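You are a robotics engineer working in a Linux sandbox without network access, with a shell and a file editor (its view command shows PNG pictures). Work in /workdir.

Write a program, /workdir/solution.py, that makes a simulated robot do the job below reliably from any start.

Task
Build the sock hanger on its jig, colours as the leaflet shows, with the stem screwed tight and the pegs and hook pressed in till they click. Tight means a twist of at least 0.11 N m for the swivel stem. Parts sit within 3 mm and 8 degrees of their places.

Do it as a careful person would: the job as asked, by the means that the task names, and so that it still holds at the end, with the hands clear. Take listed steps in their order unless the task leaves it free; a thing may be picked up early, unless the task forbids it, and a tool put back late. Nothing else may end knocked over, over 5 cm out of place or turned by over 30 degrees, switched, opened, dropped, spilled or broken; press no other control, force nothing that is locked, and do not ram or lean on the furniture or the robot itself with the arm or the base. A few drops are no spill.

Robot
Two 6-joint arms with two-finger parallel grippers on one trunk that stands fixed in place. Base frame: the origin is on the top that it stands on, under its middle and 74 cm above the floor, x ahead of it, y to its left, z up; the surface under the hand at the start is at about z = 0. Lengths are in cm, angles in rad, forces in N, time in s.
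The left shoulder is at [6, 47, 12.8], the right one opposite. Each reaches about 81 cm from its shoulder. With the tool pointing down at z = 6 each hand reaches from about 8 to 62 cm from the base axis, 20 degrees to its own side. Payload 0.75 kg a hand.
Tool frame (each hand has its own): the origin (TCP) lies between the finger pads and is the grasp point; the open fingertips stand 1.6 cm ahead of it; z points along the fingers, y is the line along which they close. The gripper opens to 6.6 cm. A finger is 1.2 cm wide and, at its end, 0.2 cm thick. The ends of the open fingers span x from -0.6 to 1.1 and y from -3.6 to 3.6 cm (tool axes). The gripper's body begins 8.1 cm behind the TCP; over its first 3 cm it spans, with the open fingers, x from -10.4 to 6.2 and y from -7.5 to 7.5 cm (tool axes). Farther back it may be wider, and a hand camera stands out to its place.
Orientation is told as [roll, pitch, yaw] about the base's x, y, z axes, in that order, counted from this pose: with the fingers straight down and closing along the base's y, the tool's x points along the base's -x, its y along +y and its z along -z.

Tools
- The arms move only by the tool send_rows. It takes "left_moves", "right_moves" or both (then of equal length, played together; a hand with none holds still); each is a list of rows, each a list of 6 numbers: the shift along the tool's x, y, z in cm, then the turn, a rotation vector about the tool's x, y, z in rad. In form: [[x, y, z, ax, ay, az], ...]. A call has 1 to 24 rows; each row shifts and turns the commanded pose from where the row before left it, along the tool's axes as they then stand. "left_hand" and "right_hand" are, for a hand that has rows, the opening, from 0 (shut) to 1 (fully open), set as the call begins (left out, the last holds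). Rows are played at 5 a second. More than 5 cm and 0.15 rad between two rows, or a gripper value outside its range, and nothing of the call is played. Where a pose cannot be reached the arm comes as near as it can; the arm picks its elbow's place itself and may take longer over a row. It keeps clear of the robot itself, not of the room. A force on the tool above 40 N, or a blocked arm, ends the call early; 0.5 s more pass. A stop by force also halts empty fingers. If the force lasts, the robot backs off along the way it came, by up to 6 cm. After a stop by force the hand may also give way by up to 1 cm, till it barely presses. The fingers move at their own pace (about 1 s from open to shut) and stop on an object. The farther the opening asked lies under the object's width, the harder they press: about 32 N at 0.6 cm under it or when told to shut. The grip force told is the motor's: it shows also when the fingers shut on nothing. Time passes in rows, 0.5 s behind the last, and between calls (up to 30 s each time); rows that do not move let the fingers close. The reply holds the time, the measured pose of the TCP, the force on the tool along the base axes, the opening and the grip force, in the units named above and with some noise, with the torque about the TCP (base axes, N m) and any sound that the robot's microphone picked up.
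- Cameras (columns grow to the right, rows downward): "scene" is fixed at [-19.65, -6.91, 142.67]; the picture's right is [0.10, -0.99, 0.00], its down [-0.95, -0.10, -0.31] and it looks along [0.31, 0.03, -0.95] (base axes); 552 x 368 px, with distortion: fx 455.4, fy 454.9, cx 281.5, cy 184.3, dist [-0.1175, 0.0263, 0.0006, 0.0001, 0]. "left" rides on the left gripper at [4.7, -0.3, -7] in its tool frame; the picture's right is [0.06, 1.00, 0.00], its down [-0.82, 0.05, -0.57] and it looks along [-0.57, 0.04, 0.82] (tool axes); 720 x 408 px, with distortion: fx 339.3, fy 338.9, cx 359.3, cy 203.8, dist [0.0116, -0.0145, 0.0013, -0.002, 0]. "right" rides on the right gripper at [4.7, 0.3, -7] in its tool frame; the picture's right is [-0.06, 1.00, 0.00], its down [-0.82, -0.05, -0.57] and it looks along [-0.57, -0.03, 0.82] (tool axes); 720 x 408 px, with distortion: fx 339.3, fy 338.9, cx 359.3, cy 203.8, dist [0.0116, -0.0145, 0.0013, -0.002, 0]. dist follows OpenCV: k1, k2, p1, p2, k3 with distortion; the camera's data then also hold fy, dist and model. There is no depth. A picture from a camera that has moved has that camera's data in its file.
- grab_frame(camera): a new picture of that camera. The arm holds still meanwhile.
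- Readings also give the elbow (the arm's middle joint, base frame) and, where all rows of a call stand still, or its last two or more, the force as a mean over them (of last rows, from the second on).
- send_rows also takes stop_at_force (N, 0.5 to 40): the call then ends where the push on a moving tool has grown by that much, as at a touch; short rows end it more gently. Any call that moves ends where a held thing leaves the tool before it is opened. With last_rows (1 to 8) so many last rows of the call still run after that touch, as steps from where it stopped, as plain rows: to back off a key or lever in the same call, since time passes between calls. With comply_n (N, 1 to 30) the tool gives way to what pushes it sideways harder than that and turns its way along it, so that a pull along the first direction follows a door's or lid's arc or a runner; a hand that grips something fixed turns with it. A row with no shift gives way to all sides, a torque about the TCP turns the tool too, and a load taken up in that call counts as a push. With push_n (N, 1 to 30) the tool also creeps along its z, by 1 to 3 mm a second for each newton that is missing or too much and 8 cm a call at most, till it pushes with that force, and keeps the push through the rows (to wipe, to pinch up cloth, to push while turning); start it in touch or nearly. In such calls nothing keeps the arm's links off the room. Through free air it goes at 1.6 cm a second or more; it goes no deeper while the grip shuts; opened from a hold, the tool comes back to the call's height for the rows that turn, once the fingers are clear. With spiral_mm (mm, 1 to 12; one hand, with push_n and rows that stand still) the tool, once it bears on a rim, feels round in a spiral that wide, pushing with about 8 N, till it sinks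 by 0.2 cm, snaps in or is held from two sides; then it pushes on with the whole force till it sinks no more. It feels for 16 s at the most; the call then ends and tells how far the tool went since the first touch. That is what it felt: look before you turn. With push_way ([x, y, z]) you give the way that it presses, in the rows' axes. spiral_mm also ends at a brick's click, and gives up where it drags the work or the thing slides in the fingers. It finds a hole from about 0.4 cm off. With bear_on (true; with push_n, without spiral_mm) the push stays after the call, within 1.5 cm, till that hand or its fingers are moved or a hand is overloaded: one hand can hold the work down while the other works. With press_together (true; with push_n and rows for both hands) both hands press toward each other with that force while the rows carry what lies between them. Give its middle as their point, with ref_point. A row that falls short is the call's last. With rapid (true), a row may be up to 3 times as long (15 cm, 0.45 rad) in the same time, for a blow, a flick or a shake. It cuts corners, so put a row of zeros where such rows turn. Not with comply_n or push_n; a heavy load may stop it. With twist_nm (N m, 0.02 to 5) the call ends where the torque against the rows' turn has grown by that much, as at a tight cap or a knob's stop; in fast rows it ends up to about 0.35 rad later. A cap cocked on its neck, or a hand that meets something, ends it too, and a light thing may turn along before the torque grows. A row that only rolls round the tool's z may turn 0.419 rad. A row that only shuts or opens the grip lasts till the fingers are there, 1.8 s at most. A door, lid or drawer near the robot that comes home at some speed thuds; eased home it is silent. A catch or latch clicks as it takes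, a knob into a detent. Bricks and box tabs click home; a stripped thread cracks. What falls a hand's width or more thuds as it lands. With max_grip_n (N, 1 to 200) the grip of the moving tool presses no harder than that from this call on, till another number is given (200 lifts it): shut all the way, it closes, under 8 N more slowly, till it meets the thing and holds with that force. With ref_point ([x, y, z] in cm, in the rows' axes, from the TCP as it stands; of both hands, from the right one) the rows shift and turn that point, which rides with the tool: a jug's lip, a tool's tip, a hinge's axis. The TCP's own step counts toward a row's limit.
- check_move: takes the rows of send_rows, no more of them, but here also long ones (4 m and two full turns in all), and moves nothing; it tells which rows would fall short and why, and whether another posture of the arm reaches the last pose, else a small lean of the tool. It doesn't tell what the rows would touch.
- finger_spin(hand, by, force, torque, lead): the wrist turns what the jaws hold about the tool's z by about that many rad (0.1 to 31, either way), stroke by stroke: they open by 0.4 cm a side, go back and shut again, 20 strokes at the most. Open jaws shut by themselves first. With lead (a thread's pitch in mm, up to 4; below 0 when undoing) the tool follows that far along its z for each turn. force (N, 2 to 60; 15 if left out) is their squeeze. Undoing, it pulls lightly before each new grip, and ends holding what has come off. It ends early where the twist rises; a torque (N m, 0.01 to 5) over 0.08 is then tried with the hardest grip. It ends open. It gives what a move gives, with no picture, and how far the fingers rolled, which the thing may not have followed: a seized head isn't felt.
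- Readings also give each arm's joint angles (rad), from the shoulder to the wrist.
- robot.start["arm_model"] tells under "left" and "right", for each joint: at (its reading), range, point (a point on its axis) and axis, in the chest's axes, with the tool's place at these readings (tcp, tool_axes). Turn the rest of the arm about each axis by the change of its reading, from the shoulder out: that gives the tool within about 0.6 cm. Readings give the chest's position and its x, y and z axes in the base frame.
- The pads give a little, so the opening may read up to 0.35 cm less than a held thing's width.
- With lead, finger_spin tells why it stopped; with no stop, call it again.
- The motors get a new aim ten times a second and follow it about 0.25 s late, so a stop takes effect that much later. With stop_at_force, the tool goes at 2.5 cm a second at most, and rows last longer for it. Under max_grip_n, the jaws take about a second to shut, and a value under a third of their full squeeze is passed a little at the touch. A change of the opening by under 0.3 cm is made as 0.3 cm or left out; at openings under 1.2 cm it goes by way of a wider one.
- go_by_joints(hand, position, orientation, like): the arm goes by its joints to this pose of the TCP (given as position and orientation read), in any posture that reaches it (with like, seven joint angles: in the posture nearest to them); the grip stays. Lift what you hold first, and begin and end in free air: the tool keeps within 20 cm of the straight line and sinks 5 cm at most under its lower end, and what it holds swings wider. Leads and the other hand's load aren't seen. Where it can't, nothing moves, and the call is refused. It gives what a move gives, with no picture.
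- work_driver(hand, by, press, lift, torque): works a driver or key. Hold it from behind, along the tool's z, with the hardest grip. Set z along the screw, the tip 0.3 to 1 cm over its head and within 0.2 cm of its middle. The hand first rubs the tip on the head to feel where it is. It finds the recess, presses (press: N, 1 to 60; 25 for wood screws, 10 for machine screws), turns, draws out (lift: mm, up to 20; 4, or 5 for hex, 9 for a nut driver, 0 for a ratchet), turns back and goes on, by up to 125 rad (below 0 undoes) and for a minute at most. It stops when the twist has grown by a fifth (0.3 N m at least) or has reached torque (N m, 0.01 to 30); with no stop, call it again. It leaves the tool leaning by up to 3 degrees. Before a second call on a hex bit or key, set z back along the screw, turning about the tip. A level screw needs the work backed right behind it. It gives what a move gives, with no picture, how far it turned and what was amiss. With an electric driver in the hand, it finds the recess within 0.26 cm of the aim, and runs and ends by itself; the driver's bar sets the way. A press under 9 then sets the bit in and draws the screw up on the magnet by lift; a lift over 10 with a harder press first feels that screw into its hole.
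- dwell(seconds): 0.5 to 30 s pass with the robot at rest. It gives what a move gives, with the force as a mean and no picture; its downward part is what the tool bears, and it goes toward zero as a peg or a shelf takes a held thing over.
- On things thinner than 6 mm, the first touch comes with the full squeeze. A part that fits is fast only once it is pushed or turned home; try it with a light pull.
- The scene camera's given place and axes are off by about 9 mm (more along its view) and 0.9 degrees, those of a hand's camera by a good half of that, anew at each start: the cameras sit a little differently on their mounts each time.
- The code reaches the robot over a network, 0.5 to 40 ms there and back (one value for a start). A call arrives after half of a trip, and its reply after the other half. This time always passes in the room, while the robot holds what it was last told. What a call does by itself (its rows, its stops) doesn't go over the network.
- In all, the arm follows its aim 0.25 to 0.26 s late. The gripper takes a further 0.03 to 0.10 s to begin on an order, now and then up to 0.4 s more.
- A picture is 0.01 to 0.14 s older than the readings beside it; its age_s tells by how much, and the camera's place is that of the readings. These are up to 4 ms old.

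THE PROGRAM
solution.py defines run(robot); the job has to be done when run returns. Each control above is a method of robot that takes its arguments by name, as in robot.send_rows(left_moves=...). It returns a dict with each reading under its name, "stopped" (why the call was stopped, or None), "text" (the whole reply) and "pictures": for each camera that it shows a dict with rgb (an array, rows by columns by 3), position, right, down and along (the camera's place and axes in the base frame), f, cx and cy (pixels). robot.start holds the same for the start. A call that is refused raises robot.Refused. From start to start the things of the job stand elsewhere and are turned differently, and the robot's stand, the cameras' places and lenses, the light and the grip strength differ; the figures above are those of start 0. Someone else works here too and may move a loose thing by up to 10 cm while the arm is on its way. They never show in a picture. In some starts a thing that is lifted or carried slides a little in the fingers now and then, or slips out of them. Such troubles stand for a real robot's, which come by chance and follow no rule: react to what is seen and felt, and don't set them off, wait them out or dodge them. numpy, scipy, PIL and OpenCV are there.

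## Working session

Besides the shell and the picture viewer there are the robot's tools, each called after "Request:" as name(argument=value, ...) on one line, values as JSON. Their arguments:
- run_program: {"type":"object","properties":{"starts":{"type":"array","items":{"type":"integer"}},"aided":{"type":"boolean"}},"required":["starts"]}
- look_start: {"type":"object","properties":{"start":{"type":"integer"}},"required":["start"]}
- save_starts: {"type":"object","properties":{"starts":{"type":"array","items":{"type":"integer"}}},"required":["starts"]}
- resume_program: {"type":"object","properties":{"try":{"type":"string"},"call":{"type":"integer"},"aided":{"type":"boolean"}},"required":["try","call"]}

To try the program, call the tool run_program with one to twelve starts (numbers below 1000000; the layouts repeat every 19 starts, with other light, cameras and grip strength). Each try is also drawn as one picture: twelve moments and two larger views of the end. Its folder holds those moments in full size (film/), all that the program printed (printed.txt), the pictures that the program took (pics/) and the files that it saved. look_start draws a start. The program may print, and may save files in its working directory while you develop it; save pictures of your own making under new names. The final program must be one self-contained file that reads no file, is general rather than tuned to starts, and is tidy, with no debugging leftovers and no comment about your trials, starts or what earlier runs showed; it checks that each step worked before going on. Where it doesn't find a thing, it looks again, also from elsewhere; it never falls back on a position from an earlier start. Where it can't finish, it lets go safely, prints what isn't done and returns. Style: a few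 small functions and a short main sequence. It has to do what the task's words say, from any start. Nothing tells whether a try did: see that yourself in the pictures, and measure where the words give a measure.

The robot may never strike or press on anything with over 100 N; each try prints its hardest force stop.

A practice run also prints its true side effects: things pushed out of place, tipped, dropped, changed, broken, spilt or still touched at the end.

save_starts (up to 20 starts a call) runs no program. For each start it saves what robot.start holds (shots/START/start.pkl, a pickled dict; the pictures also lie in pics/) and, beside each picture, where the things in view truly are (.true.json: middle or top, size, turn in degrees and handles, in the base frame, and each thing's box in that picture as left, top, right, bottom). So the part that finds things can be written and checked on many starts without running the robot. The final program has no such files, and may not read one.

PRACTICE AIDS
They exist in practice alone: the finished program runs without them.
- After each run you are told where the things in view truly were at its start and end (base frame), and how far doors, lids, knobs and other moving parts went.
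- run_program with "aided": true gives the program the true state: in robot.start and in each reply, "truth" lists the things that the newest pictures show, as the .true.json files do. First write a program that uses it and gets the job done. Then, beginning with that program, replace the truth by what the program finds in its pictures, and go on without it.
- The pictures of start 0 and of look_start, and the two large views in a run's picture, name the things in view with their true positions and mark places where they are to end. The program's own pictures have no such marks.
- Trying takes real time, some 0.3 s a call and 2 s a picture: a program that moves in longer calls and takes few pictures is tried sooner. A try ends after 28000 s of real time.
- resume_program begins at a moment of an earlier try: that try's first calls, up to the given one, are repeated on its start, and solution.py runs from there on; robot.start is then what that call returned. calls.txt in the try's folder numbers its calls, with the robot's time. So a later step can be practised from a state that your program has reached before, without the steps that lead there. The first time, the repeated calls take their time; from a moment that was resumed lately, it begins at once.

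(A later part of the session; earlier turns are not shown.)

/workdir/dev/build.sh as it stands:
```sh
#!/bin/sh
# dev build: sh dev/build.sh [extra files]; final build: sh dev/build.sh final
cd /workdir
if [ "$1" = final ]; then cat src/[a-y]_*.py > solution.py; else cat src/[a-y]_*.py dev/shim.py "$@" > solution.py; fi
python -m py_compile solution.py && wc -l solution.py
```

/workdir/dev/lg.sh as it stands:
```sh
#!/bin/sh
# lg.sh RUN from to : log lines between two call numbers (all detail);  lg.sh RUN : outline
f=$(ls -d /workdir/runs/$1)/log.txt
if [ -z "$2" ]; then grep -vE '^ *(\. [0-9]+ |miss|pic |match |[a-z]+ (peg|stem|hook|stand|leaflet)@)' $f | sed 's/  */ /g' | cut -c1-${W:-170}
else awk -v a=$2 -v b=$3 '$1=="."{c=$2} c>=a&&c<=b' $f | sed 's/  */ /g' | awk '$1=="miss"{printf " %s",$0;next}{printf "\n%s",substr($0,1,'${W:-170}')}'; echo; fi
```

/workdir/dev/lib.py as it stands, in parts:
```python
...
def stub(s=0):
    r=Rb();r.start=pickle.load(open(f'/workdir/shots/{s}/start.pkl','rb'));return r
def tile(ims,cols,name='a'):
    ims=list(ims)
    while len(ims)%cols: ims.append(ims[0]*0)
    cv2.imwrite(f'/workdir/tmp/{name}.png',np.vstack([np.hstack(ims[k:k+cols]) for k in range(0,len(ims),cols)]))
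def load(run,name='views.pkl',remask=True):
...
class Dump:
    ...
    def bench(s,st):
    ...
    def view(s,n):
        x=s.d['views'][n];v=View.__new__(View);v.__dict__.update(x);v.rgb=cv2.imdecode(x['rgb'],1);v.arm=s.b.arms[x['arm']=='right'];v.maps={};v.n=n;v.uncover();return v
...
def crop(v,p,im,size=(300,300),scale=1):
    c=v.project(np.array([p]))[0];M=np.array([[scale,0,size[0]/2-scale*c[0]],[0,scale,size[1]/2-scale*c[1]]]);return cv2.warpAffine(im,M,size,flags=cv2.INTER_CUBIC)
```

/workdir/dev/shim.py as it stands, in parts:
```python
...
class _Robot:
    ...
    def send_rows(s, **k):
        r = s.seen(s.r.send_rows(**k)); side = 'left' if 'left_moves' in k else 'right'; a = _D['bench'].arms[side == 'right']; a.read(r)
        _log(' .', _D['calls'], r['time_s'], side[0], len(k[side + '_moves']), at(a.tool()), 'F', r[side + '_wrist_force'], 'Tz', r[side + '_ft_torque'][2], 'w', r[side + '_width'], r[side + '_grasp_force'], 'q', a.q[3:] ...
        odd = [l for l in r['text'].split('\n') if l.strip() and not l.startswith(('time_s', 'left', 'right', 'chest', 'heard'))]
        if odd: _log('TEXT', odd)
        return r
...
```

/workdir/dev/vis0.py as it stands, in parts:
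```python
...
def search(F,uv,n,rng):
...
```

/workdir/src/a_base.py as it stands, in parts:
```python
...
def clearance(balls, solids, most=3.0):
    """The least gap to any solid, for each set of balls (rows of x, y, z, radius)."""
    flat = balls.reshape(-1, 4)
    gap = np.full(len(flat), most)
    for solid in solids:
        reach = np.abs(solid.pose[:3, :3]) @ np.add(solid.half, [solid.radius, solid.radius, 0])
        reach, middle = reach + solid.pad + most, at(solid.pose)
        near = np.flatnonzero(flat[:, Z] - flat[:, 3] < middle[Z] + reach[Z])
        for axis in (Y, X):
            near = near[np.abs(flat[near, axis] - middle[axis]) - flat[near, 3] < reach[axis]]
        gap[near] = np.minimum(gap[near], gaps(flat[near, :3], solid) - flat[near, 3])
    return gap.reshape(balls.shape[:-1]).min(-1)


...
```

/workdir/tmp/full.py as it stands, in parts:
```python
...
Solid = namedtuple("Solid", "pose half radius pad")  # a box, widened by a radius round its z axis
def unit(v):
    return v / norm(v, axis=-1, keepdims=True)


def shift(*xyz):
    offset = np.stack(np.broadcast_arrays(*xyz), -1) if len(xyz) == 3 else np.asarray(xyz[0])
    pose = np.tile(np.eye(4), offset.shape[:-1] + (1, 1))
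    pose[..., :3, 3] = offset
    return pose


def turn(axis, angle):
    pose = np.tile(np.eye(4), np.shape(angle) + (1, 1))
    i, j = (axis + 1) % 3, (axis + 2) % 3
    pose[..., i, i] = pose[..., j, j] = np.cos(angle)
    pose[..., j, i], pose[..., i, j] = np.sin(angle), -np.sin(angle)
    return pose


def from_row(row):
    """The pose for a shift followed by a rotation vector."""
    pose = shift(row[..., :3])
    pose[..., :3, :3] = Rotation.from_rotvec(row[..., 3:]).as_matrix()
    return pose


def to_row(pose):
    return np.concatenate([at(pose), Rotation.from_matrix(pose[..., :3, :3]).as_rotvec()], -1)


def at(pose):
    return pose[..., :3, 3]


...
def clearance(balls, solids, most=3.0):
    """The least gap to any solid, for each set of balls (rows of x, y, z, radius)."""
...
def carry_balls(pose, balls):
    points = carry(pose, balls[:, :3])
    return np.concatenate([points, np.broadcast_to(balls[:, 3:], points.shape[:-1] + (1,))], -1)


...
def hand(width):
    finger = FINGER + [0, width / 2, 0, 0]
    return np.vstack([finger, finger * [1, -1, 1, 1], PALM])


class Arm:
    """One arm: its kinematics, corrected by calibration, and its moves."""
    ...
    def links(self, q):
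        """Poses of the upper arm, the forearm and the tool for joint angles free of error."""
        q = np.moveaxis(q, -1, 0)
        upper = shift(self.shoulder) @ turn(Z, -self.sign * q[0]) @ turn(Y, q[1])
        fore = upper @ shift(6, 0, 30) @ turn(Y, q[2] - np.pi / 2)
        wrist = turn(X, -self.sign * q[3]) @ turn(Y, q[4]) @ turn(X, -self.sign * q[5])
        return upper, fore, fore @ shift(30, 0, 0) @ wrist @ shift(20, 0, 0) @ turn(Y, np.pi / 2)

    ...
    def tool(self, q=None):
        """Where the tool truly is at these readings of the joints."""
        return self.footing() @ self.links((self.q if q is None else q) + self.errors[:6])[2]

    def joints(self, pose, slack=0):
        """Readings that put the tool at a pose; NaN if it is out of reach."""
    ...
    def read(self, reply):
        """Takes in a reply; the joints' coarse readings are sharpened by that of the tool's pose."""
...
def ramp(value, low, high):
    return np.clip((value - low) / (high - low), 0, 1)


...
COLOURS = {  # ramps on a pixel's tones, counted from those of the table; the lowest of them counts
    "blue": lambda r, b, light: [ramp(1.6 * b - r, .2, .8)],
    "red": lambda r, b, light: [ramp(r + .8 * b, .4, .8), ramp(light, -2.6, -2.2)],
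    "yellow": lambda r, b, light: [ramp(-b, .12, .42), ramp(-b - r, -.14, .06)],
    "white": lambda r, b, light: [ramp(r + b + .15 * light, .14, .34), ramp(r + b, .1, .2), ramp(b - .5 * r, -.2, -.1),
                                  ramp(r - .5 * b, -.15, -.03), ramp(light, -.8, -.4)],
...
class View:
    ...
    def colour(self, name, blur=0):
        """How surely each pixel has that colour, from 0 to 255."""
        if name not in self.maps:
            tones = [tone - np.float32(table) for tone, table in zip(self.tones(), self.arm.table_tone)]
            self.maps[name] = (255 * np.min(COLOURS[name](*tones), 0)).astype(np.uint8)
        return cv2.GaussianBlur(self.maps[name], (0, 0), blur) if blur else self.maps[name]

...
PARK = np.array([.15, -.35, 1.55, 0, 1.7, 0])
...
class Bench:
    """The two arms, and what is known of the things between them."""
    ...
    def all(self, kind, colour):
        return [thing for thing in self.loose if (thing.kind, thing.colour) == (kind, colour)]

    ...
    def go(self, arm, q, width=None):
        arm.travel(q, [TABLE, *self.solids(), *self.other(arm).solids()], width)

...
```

View /workdir/tmp/a.png

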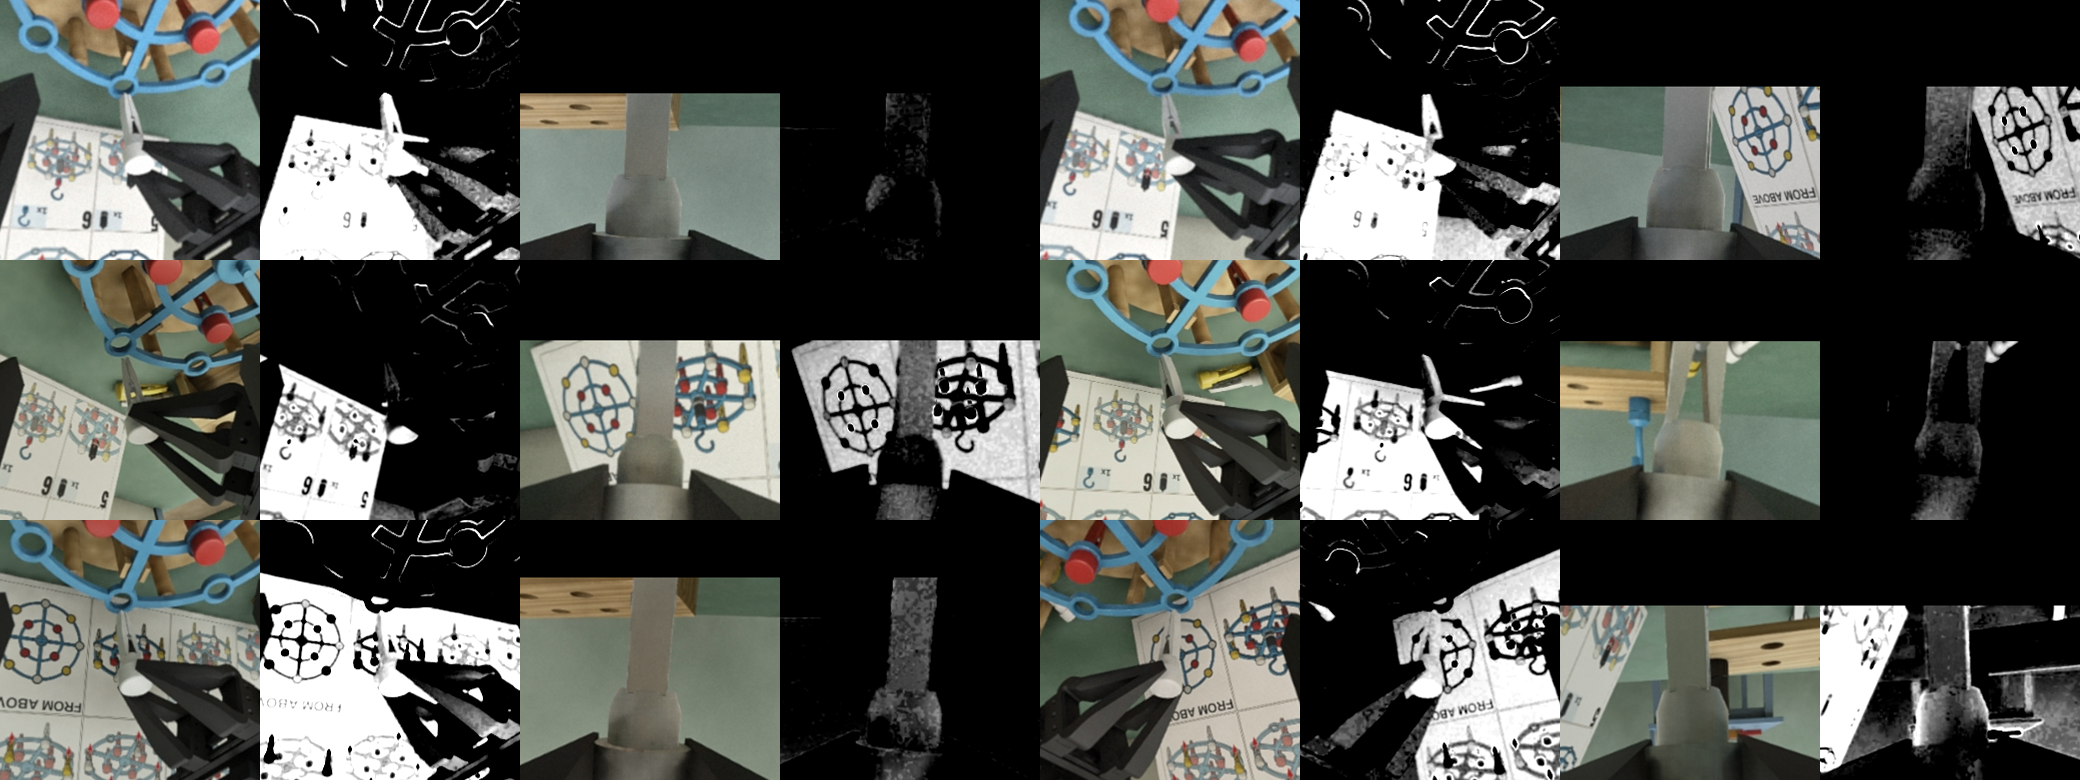

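```bash
cd /workdir; cat > dev/t_w.py <<'EOF'
exec(open('dev/lib.py').read())
ims=[]
COLOURS['pale']=lambda r,b,light:[ramp(r+b,.06,.22),ramp(b-.5*r,-.2,-.08),ramp(r-.5*b,-.12,-.02),ramp(light,-1.3,-.9)]
for run in ('025_start5','025_start10','025_start6'):
    D=Dump(run);k=0
    for i,e in enumerate(D.ev):
        if e['name']=='watch' and any(a['load'] and a['load'][1]=='white' for a in e['state']['arms'].values()):
            k+=1
            if k not in (1,3,4): continue
            b=D.bench(i);a=[a for a in b.arms if a.load][0];P=a.tool()@a.hold
            for n in (e['view'],e['view']+1):
                v=D.view(n);p=at(P@shift(0,0,-3 if n==e['view'] else -1.5));s=1.3 if n==e['view'] else .8;ims+=[crop(v,p,v.rgb[...,::-1],(220,220),s),crop(v,p,np.dstack([v.colour('pale')]*3),(220,220),s)]
tile(ims,8)
EOF
OMP_NUM_THREADS=1 python dev/t_w.py; sh dev/lg.sh 025_start2 | tail -32 | cut -c1-190 | head -22
```

```text
 > watch right call 405 ev 81
 < watch red peg@[32.32 0.61 16.43][0.15 0.03 0.99] hold [-0.05 0.02 0.87] [-0.85 0.03 -0.52] TRUE-EST [-0.05 0.1 0.13] tilt 11/9 cpu 0.3
 > watch right call 420 ev 82
 < watch red peg@[32.22 0.53 12.34][0.02 0.01 1. ] hold [-0.02 0.02 0.9 ] [-0.86 0.03 -0.51] TRUE-EST [-0.15 0.09 0.06] tilt 4/1 cpu 0.3
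 > leave right red peg(-4.2,-4.2) call 423 ev 83
 > press_peg red peg(-4.2,-4.2) call 425 ev 84
 > press right arr call 432 ev 85
 < press [True -0.058011220867145497] cpu 0.0
> mount red peg(4.2,-4.2) call 439 ev 86
 > fetch peg red call 439 ev 87
 > plan_pick [red peg@[17.32 39.13 1.25][-0.55 0.83 0.13]] call 439 ev 88
 < plan_pick [free Move(left room 0.80 score 0.88 w3.2 to [17.55 38.78 2.07] z[-0.14 0.21 -0.97] q[ 0.75 -0.41 2.38 -0.08 1.45 -0.22] red peg@[17.32 39.13 1.25][-0.55 0.8
 > check view115 call 442 ev 89
 < check [1, 4, 4] cpu 0.2
 > plan_pick [red peg@[17.37 39.05 1.25][-0.55 0.82 0.13]] call 442 ev 90
 < plan_pick [free Move(left room 0.80 score 0.92 w3.2 to [17.6 38.7 2.07] z[-0.14 0.21 -0.97] q[ 0.75 -0.4 2.38 -0.08 1.45 -0.21] red peg@[17.37 39.05 1.25][-0.55 0.82 0
 > take Move(left room 0.80 score 0.92 w3.2 to [17.6 38.7 2.07] z[-0.14 0.21 -0.97] q[ 0.75 -0.4 2.38 -0.08 1.45 -0.21] red peg@[17.37 39.05 1.25][-0.55 0.82 0.13]) call 
 !! take Stopped('the left arm did not follow')
 !! fetch Stopped('the left arm did not follow')
!! mount Stopped('the left arm did not follow')
> clear_hands call 454 ev 92
!! clear_hands Stopped('the left arm did not follow')
```

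View /workdir/tmp/a.png

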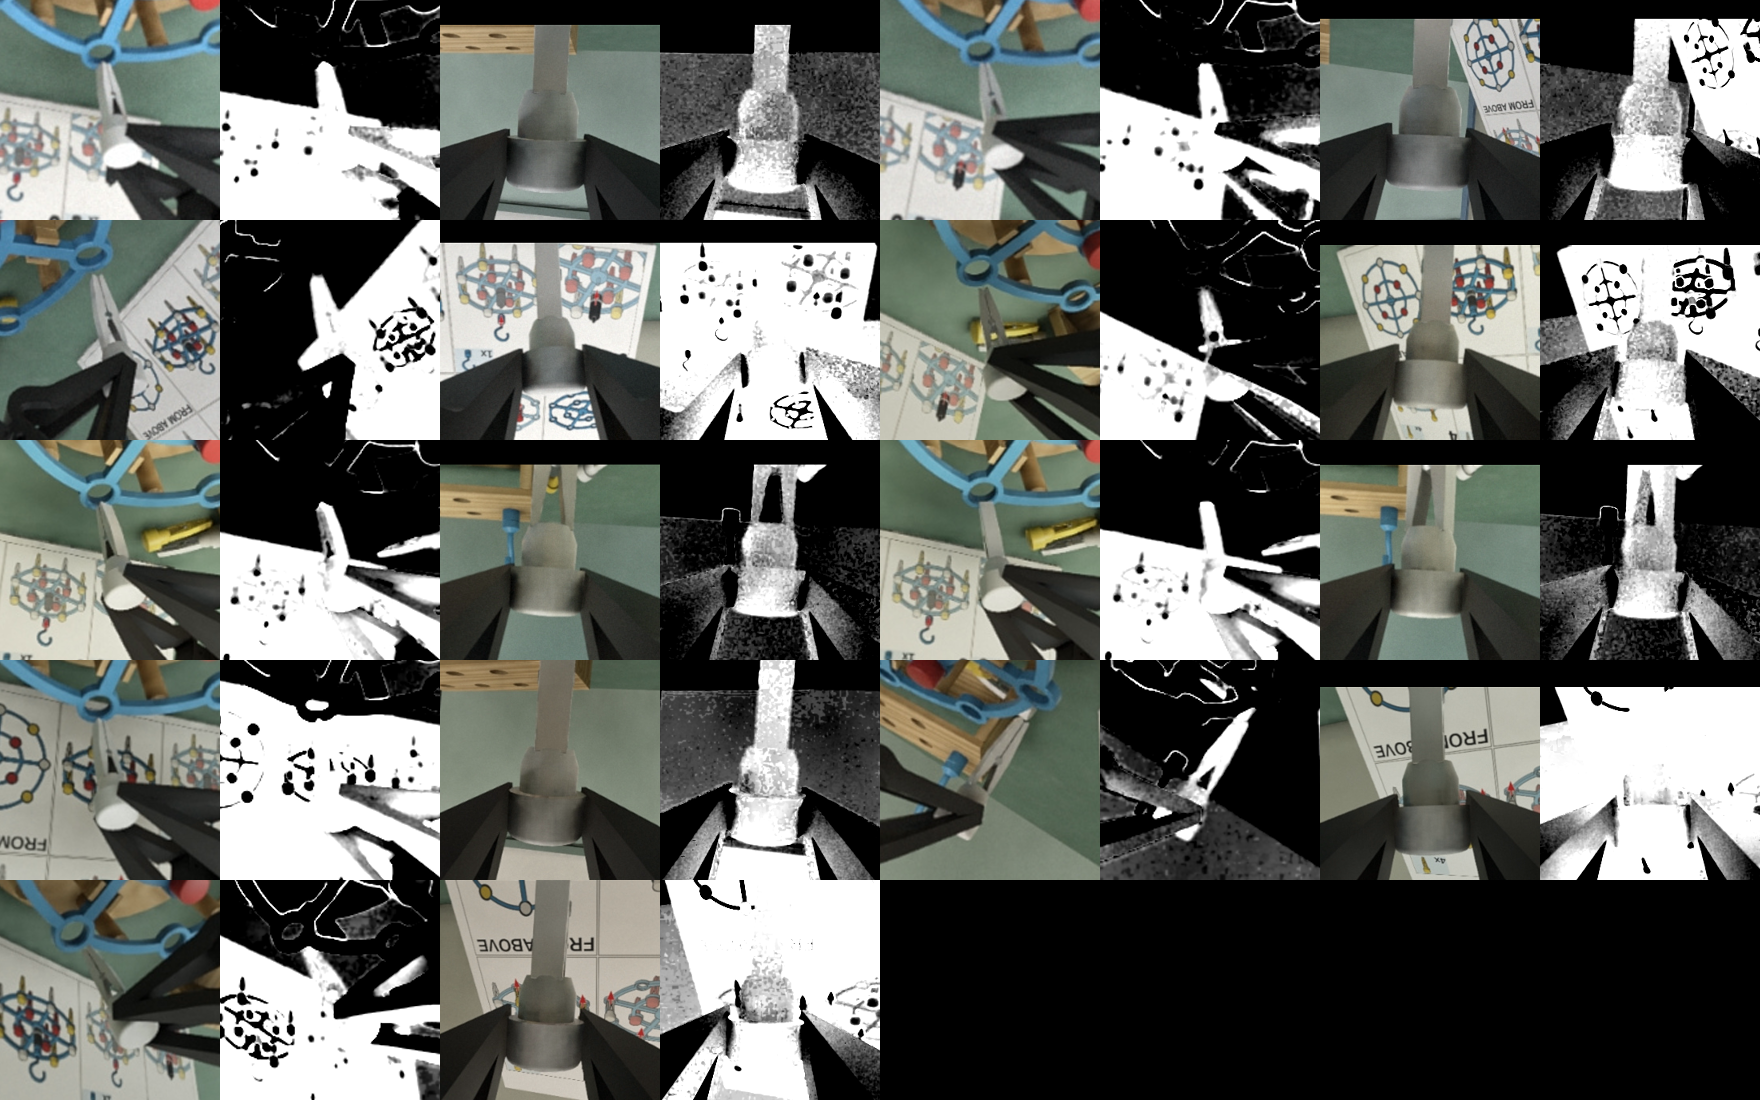

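```bash
cd /workdir; sh dev/lg.sh 025_start2 442 458 | grep -v plan_pick | cut -c1-160; grep -n "something" runs/025_start2/log.txt runs/025_start10/log.txt | head
```

```text
 . 443 702.1 l 2 [18.84 36.82 11.74] F [-2.4, 1.2, -1.0] Tz -0.07 w 3.31 0.1 q [-0.08 1.46 -0.22] 
 > take Move(left room 0.80 score 0.92 w3.2 to [17.6 38.7 2.07] z[-0.14 0.21 -0.97] q[ 0.75 -0.4 2.38 -0.08 1.45 -0.21] red peg@[17.37 39.05 1.25][-0.55 0.82 0.
 . 444 704.4 l 7 [17.98 37.72 8.76] F [1.4, -2.2, 1.9] Tz -0.04 w 3.31 0.1 q [-0.08 1.34 -0.21]   miss [-0.52 0.37 0.39]
 . 445 706.0 l 5 [18.3 37.38 8.43] F [-3.0, 1.8, -0.2] Tz 0.04 w 3.31 0.0 q [-0.08 1.32 -0.22]   miss [-0.2 0.03 0.07]
 . 446 708.0 l 6 [17.71 37.95 6.25] F [0.1, -0.2, 0.8] Tz -0.05 w 3.31 0.0 q [-0.08 1.23 -0.21]   miss [-0.45 0.08 0.31]
 . 447 709.3 l 4 [18.06 37.93 6. ] F [-2.7, 1.3, -0.7] Tz 0.03 w 3.31 0.1 q [-0.08 1.22 -0.22]   miss [-0.1 0.07 0.05]
 . 448 710.9 l 5 [17.69 38.31 4.85] F [-0.5, -1.2, 1.1] Tz 0.03 w 3.31 0.1 q [-0.09 1.16 -0.22]   miss [-0.19 0.03 0.85]
 . 449 712.2 l 4 [17.69 38.41 4.32] F [2.7, -1.1, 0.8] Tz 0.03 w 3.31 0.0 q [-0.09 1.15 -0.22]   miss [-0.18 0.13 0.31]
 . 450 713.6 l 4 [17.82 38.29 4.12] F [0.6, -0.6, 1.6] Tz 0.01 w 3.31 0.1 q [-0.09 1.13 -0.22]   miss [-0.05 0. 0.11]
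 . 451 714.5 l 5 [17.65 38.47 3.9 ] F [0.4, -2.1, 0.5] Tz 0.04 w 3.31 0.0 q [-0.09 1.12 -0.22]   miss [ 0.05 -0.23 1.82]
 . 452 715.3 l 5 [17.64 38.48 3.89] F [0.4, -2.0, 1.0] Tz 0.07 w 3.31 0.1 q [-0.09 1.12 -0.22]   miss [ 0.04 -0.22 1.82]
 . 453 716.2 l 2 [17.63 38.49 3.88] F [1.1, -0.6, 1.5] Tz 0.03 w 3.31 0.0 q [-0.09 1.12 -0.22] 
 . 454 716.9 l 8 [17.62 38.5 3.88] F [0.7, -1.0, 1.1] Tz 0.07 w 3.31 0.0 q [-0.09 1.12 -0.22]   miss [-1.37 1.88 -7.88]
 !! take Stopped('the left arm did not follow')
 !! fetch Stopped('the left arm did not follow')
!! mount Stopped('the left arm did not follow')
> clear_hands call 454 ev 92
 . 455 717.7 l 22 [17.62 38.5 3.87] F [0.9, -1.6, 2.5] Tz 0.05 w 3.31 0.0 q [-0.09 1.12 -0.22] 
!! clear_hands Stopped('the left arm did not follow')
> clear_hands call 455 ev 93
 . 456 718.5 l 21 [17.61 38.52 3.86] F [-0.4, -1.0, 2.4] Tz 0.02 w 3.31 0.2 q [-0.09 1.12 -0.22] 
!! clear_hands Stopped('the left arm did not follow')
> clear_hands call 456 ev 94
 . 457 719.3 l 21 [17.63 38.52 3.86] F [1.3, -1.1, 1.1] Tz 0.02 w 3.31 0.0 q [-0.09 1.12 -0.22] 
!! clear_hands Stopped('the left arm did not follow')
> clear_hands call 457 ev 95
 . 458 720.1 l 21 [17.62 38.53 3.85] F [0.4, -0.8, 0.6] Tz 0.0 w 3.31 0.2 q [-0.09 1.12 -0.22] 
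!! clear_hands Stopped('the left arm did not follow')
> clear_hands call 458 ev 96
runs/025_start2/log.txt:408:  !! take Trouble('something is in the way of the left hand')
runs/025_start2/log.txt:409: !! fetch Trouble('something is in the way of the left hand')
runs/025_start2/log.txt:410:!! mount Trouble('something is in the way of the left hand')
runs/025_start2/log.txt:545:  !! take Trouble('something is in the way of the left hand')
runs/025_start2/log.txt:546: !! fetch Trouble('something is in the way of the left hand')
runs/025_start2/log.txt:547:!! mount Trouble('something is in the way of the left hand')
runs/025_start10/log.txt:395:  !! take Trouble('something is in the way of the left hand')
runs/025_start10/log.txt:396: !! fetch Trouble('something is in the way of the left hand')
runs/025_start10/log.txt:397:!! mount Trouble('something is in the way of the left hand')
```

View /workdir/runs/025_start2/film.png

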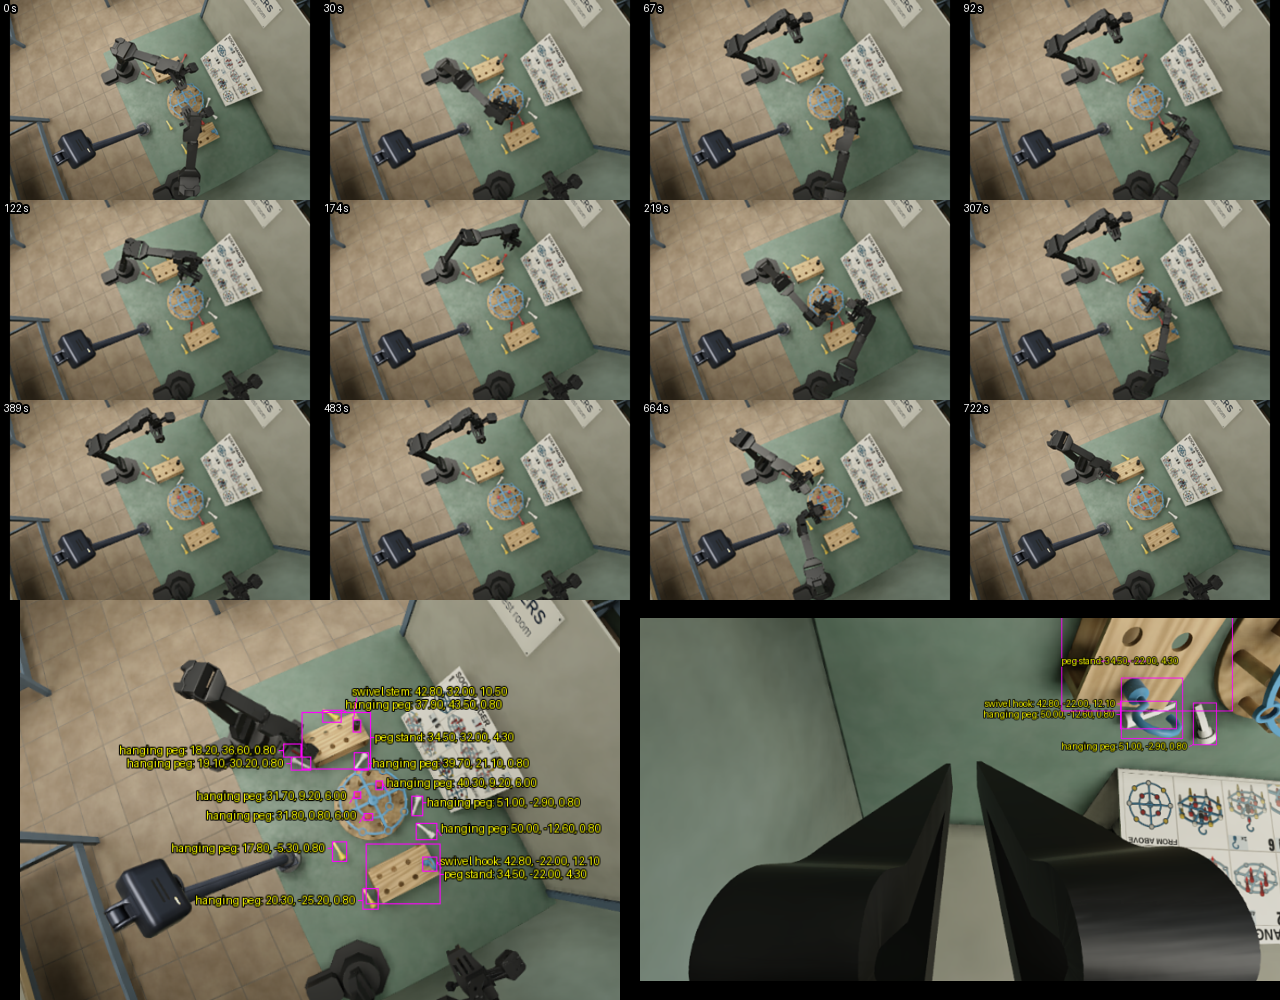

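```bash
cd /workdir; cat > dev/x1.py <<'EOF'


def run(robot):
    def say(tag, r):
        print(tag, r.get('left_position'), r.get('stopped'), [l[:400] for l in r['text'].split('\n') if not l.startswith(('time_s','left_','right_','chest'))], [k for k in r if not k.startswith(('left','right'))])
    say('start', robot.start)
    say('check down', robot.check_move(left_moves=[[0,0,.4,0,0,0]]*5))
    say('down', robot.send_rows(left_moves=[[0,0,.4,0,0,0]]*5))
    say('check up', robot.check_move(left_moves=[[0,0,-1,0,0,0]]*3))
    say('up', robot.send_rows(left_moves=[[0,0,-1,0,0,0]]*3))
    say('up4', robot.send_rows(left_moves=[[0,0,-4,0,0,0]]*1))
EOF
sh dev/build.sh dev/x1.py
```

```text
1372 solution.py
```

Request:
resume_program(try="025_start2", call=451)

```text
start 2: the program ran to its end; ended at 717 s after 5 calls; force stops 0; side effects: none; picture: runs/026_start2/film.png
truly, at the start (base frame, cm): hanging peg middle [19.1, 30.2, 0.8], turned -51.0 degrees; hanging peg middle [50.0, -12.6, 0.8], turned 113.0 degrees; hanging peg middle [39.7, 21.1, 0.8], turned -151.0 degrees; hanging peg middle [51.0, -2.9, 0.8], turned -136.0 degrees; hanging peg middle [17.8, -5.3, 0.8], turned 95.0 degrees; hanging peg middle [37.9, 43.5, 0.8], turned 118.0 degrees; hanging peg middle [20.3, -25.2, 0.8], turned 96.0 degrees; hanging peg middle [21.4, 43.5, 0.8], turned 102.0 degrees; hanging peg middle [18.2, 36.6, 0.8], turned -56.0 degrees; hanging peg middle [31.8, -13.4, 1.0], turned -56.0 degrees; hanging peg middle [50.8, 36.4, 0.8], turned -143.0 degrees; hanging peg middle [40.5, -12.0, 0.9], turned -39.0 degrees; swivel hook middle [42.8, -22.0, 12.1], turned -90.0 degrees; hanger ring middle [36.0, 5.0, 8.9], turned -90.0 degrees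; peg stand middle [34.5, -22.0, 4.3], turned -90.0 degrees; peg stand middle [34.5, 32.0, 4.3], turned -90.0 degrees
truly, at the end (base frame, cm): hanging peg middle [19.1, 30.2, 0.8], turned -51.0 degrees; hanging peg middle [50.0, -12.6, 0.8], turned 113.0 degrees; hanging peg middle [39.7, 21.1, 0.8], turned -151.0 degrees; hanging peg middle [51.0, -2.9, 0.8], turned -136.0 degrees; hanging peg middle [17.8, -5.3, 0.8], turned 95.0 degrees; hanging peg middle [37.9, 43.5, 0.8], turned 118.0 degrees; hanging peg middle [20.3, -25.2, 0.8], turned 96.0 degrees; hanging peg middle [31.7, 9.2, 6.0], turned -59.0 degrees; hanging peg middle [40.3, 9.2, 6.0], turned -155.0 degrees; hanging peg middle [31.8, 0.8, 6.0], turned 10.0 degrees; swivel stem middle [42.8, 32.0, 10.5], turned -90.0 degrees; swivel hook middle [42.8, -22.0, 12.1], turned -90.0 degrees; peg stand middle [34.5, 32.0, 4.3], turned -90.0 degrees; peg stand middle [34.5, -22.0, 4.3], turned -90.0 degrees; hanger ring middle [36.0, 5.0, 8.9], turned -90.0 degrees
start [17.24, 39.33, 4.0] None ["left hand out of reach, approached as far as the arm can: row 2 (row 2: the arm would meet the robot's body; short by 0.5 cm and 0.0 rad)", "left joints allow a turn about the tool's z of: [0.0, -0.698]"] ['stopped', 'text', 'time_s', 'chest position', 'chest axes', 'pictures', 'arm_model']
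check down None None ["left hand would fall short: row 1, 2, 3, 4, 5 (row 1: the arm would meet the robot's body; short by 0.4 cm and 0.0 rad; no clear posture reaches the last pose from here)"] ['stopped', 'text', 'pictures']
down [17.23, 39.34, 4.0] None ["left hand out of reach, approached as far as the arm can: row 1 (row 1: the arm would meet the robot's body; short by 0.4 cm and 0.0 rad)", "left joints allow a turn about the tool's z of: [0.0, -0.698]"] ['stopped', 'text', 'time_s', 'chest position', 'chest axes', 'pictures']
check up None None ['every row is in reach'] ['stopped', 'text', 'every row is in reach', 'pictures']
up [17.33, 39.13, 6.26] None ["left joints allow a turn about the tool's z of: [0.524, -1.222]"] ['stopped', 'text', 'time_s', 'chest position', 'chest axes', 'pictures']
up4 [18.06, 37.97, 10.08] None ["left joints allow a turn about the tool's z of: [2.793, -3.142]"] ['stopped', 'text', 'time_s', 'chest position', 'chest axes', 'pictures']
```

```bash
cd /workdir; cat > dev/x1.py <<'EOF'


def run(robot):
    import re, pickle
    bench = Bench(robot); out = []; rng = np.random.default_rng(0)
    for arm in bench.arms: bench.go(arm, PARK, 3.3)
    arm = bench.arms[0]; bench.go(arm, arm.joints(shift(22, 33, 27) @ turn(Z, -.75) @ turn(Y, np.pi)), 3.3)
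    while len(out) < 260:
        d, az = rng.uniform(10, 19), rng.uniform(-1.4, -.1)
        T = shift(6 + d * np.cos(az), 47 + d * np.sin(az), 2) @ from_row(np.r_[0, 0, 0, rng.normal(0, .2, 2), 0]) @ turn(Z, az + rng.uniform(-2.8, 2.8)) @ turn(Y, np.pi)
        far = shift(9 * np.cos(az), 9 * np.sin(az), 0) @ T
        P = np.array([arm.links(arm.aim)[2], shift(0, 0, 20) @ far, far, T])
        if not np.isfinite(arm.joints(P)).all(): continue
        t = robot.check_move(left_moves=to_row(inv(P[:-1]) @ P[1:]).tolist())['text']
        out.append((P, t))
    pickle.dump(out, open('guard.pkl', 'wb'))
EOF
sh dev/build.sh dev/x1.py
```

```text
1377 solution.py
```

Request:
run_program(starts=[2], aided=true)

```text
start 2: the program ran to its end; ended at 15 s after 263 calls; force stops 0; side effects: none; picture: runs/027_start2/film.png
truly, at the start (base frame, cm): hanging peg middle [19.1, 30.2, 0.8], turned -51.0 degrees; hanging peg middle [50.0, -12.6, 0.8], turned 113.0 degrees; hanging peg middle [39.7, 21.1, 0.8], turned -151.0 degrees; hanging peg middle [51.0, -2.9, 0.8], turned -136.0 degrees; hanging peg middle [17.8, -5.3, 0.8], turned 95.0 degrees; hanging peg middle [37.9, 43.5, 0.8], turned 118.0 degrees; hanging peg middle [20.3, -25.2, 0.8], turned 96.0 degrees; hanging peg middle [21.4, 43.5, 0.8], turned 102.0 degrees; hanging peg middle [18.2, 36.6, 0.8], turned -56.0 degrees; hanging peg middle [31.8, -13.4, 1.0], turned -56.0 degrees; hanging peg middle [50.8, 36.4, 0.8], turned -143.0 degrees; hanging peg middle [40.5, -12.0, 0.9], turned -39.0 degrees; swivel hook middle [42.8, -22.0, 12.1], turned -90.0 degrees; hanger ring middle [36.0, 5.0, 8.9], turned -90.0 degrees; peg stand middle [34.5, -22.0, 4.3], turned -90.0 degrees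; peg stand middle [34.5, 32.0, 4.3], turned -90.0 degrees
truly, at the end (base frame, cm): hanging peg middle [19.1, 30.2, 0.8], turned -51.0 degrees; hanging peg middle [50.0, -12.6, 0.8], turned 113.0 degrees; hanging peg middle [39.7, 21.1, 0.8], turned -151.0 degrees; hanging peg middle [51.0, -2.9, 0.8], turned -136.0 degrees; hanging peg middle [17.8, -5.3, 0.8], turned 95.0 degrees; hanging peg middle [37.9, 43.5, 0.8], turned 118.0 degrees; hanging peg middle [20.3, -25.2, 0.8], turned 96.0 degrees; hanging peg middle [18.2, 36.6, 0.8], turned -56.0 degrees; hanging peg middle [31.8, -13.4, 1.0], turned -56.0 degrees; hanging peg middle [50.8, 36.4, 0.8], turned -143.0 degrees; hanging peg middle [40.5, -12.0, 0.9], turned -39.0 degrees; swivel stem middle [42.8, 32.0, 10.5], turned -90.0 degrees; swivel hook middle [42.8, -22.0, 12.1], turned -90.0 degrees; peg stand middle [34.5, 32.0, 4.3], turned -90.0 degrees; hanger ring middle [36.0, 5.0, 8.9], turned -90.0 degrees; peg stand middle [34.5, -22.0, 4.3], turned -90.0 degrees
```

```bash
cd /workdir; cat > dev/t_g.py <<'EOF'
exec(open('dev/lib.py').read())
import re,collections
G=pickle.load(open(glob.glob('runs/027*/guard.pkl')[0],'rb'));a=Arm(stub(0),'left')
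print(collections.Counter(re.sub(r'[0-9.]+ (cm|rad)','N',t)[:150] for P,t in G).most_common(6))
R=[]
for P,t in G:
    m=re.search(r"short: row 3 \(row 3: the arm would meet the robot's body; short by ([0-9.]+) cm",t)
    if m: T=shift(unit(at(P[2])-at(P[3]))*float(m[1]))@P[3]
    elif 'every row' in t: T=P[3]
    else: continue
    B=carry_balls(T,hand(3.3));r=np.hypot(B[:,0]-6,B[:,1]-47)-B[:,3];q=a.joints(T)
    R.append((bool(m),q[5],np.hypot(*(at(T)[:2]-[6,47])),*[r[(B[:,2]>lo)&(B[:,2]<hi)].min(initial=30) for lo,hi in((0,4),(4,9),(9,13),(13,17),(17,30))]))
R=np.array(R)
for lo in np.arange(-3,3,.5):
    k=(R[:,1]>lo)&(R[:,1]<lo+.5);h=R[k&(R[:,0]==1)];f=R[k&(R[:,0]==0)]
    print(lo,len(h),'limit',h[:,2:].mean(0) if len(h) else '','sd',h[:,2:].std(0) if len(h) else '','free min r',f[:,4:7].min(1).min() if len(f) else '')
EOF
OMP_NUM_THREADS=1 python dev/t_g.py
```

```text
[('every row is in reach', 98), ("left hand would fall short: row 3 (row 3: the arm would meet the robot's body; short by N and N; no clear posture reaches the last pose from here; it ", 81), ("left hand would fall short: row 3 (row 3: the arm would meet the robot's body; short by N and N; no clear posture reaches the last pose from here)", 75), ('left hand would fall short: row 1, 2, 3 (row 1: joint 6 at its end (1 is at the shoulder); short by N and N; no clear posture reaches the last pose fr', 4), ('left hand would fall short: row 1, 2, 3 (row 1: joint 6 at its end (1 is at the shoulder); short by N and N; another posture of the arm reaches the la', 2)]
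-3.0 3 limit [17.3  13.89 10.87  9.44  8.59  8.98] sd [2.53 1.69 0.95 1.94 2.63 3.23] free min r 4.383021281811221
-2.5 17 limit [17.28 13.82 10.45  8.78 10.06 12.3 ] sd [2.26 1.78 1.11 2.03 2.59 1.48] free min r 6.203941784407862
-2.0 13 limit [17.03 13.59 10.79  8.95 11.21 12.85] sd [2.35 1.79 0.85 1.01 1.87 1.42] free min r 7.5597843826699265
-1.5 15 limit [17.01 13.45 10.72  9.27 11.92 13.07] sd [2.07 1.53 0.91 0.93 1.31 1.22] free min r 7.611629451355918
-1.0 15 limit [17.33 13.87 10.7   9.91 12.2  12.39] sd [1.52 1.41 0.6  0.62 1.05 1.56] free min r 8.515191710124697
-0.5 14 limit [15.84 12.42 10.29  9.42 11.97 12.2 ] sd [1.82 1.11 0.97 1.11 1.13 1.77] free min r 8.1080248677239
0.0 19 limit [15.87 12.76 10.28  9.22 11.55 11.35] sd [1.8  1.34 0.8  1.05 0.64 1.01] free min r 7.879160932186793
0.5 14 limit [16.56 13.32 10.39  9.63 12.34 12.83] sd [1.35 1.3  0.83 0.52 0.9  1.49] free min r 8.002332797559486
1.0 16 limit [16.65 13.14 10.69  8.81 11.69 12.61] sd [1.85 1.47 0.99 1.03 1.09 1.55] free min r 8.403897600157485
1.5 11 limit [16.72 13.62 10.42  9.23 10.67 13.43] sd [2.18 1.63 1.41 1.18 1.39 1.99] free min r 8.897253993396554
2.0 15 limit [16.86 13.55 10.61  9.02  9.82 12.04] sd [2.48 1.91 1.17 2.   2.36 1.35] free min r 7.473898492724469
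2.5 4 limit [16.6  13.53 11.15  9.61  8.95  9.42] sd [1.72 1.29 0.37 1.79 2.4  2.54] free min r 6.843624822824679
```

```bash
cd /workdir; cat > dev/t_g.py <<'EOF'
exec(open('dev/lib.py').read())
import re
G=pickle.load(open(glob.glob('runs/027*/guard.pkl')[0],'rb'));a=Arm(stub(0),'left');Ts=[];hit=[]
for P,t in G:
    m=re.search(r"short: row 3 \(row 3: the arm would meet the robot's body; short by ([0-9.]+) cm",t)
    if m: Ts.append(shift(unit(at(P[2])-at(P[3]))*float(m[1]))@P[3])
    elif 'every row' in t: Ts.append(P[3])
    else: continue
    hit.append(bool(m))
Ts=np.array(Ts);hit=np.array(hit);B=carry_balls(Ts,hand(3.3));Bo=carry_balls(Ts,hand(6.6))
for BB in (B,Bo):
  def cl(p): return clearance(BB,[Solid(shift(6,47,0),(abs(p[0]),abs(p[6]),p[2]),p[1],0),Solid(shift(6,47,0),(0,0,p[4]),p[3],0)],9)-p[5]
  def res(p): c=cl(p);return np.where(hit,c,np.minimum(c,0))
  for x0 in ([5,5,2.5,7,12,2,5],[9,1,2.5,7,12,2,9],[1,10,7,7,17,2,1]):
    r=least_squares(res,x0,loss='soft_l1',f_scale=.3);print(r.x,np.std(r.fun[hit]),np.percentile(r.fun[hit],[2,10,90,98]))
im=np.full((500,1000,3),255,np.uint8)
for T,h in zip(Ts,hit):
    p=at(T@shift(0,0,-4))-[6,47,0];cv2.circle(im,(int(p[0]*20),int(-p[1]*20)),3,(0,0,255) if h else (0,180,0),-1)
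    p=at(T@shift(0,0,1.6))-[6,47,0];cv2.circle(im,(500+int(p[0]*20),int(-p[1]*20)),3,(0,0,255) if h else (0,180,0),-1)
cv2.imwrite('tmp/a.png',im)
EOF
OMP_NUM_THREADS=1 python dev/t_g.py
```

```text
[ 5.    5.    2.5   7.   12.    0.95  5.  ] 1.1743722706670865 [-1.85 -0.95  2.05  2.05]
[ 9.    1.    2.71  7.   12.    0.47  9.  ] 1.151903635525052 [-1.47 -0.47  2.53  2.53]
[ 1.   10.    7.    7.04 17.    0.    1.  ] 0.3998582095833511 [-1. -0. -0.  1.]
[ 5.    5.    2.5   7.   12.    0.22  5.  ] 1.0966410673079163 [-1.22 -0.22  1.78  2.78]
[ 9.    3.29  2.5   7.   12.   -0.65  9.  ] 0.8060626620316999 [-1.35 -0.35  0.65  2.55]
[ 1.   10.    7.    6.99 17.   -0.13  1.  ] 0.5725977460920688 [-1.87 -0.87  0.13  1.13]
```

```bash
cd /workdir; sed -i 's/gap = np.full(len(flat), most)/gap = np.full(len(flat), most, float)/' src/a_base.py; OMP_NUM_THREADS=1 python dev/t_g.py
```

```text
[3.04 6.23 6.86 7.21 7.36 1.63 1.94] 0.3433330246927278 [-0.73 -0.38  0.37  0.61]
[  3.39  18.7   19.15  20.89  19.95 -11.27   2.18] 0.2971643422101778 [-0.74 -0.35  0.32  0.55]
[ 3.28  8.66  9.29  9.42  7.17 -1.11  2.12] 0.3372789348965777 [-0.79 -0.38  0.4   0.67]
[  3.33 100.79  97.65 103.39 101.92 -93.3    1.92] 0.5246022445344417 [-1.34 -0.65  0.72  1.  ]
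[  6.64  29.64  27.47  35.85  34.36 -25.7    5.12] 0.5225678390041711 [-1.37 -0.6   0.67  1.15]
[  2.53  58.79  59.68  10.81   7.34 -51.1    1.45] 0.4537978071295874 [-0.94 -0.64  0.56  0.83]
```

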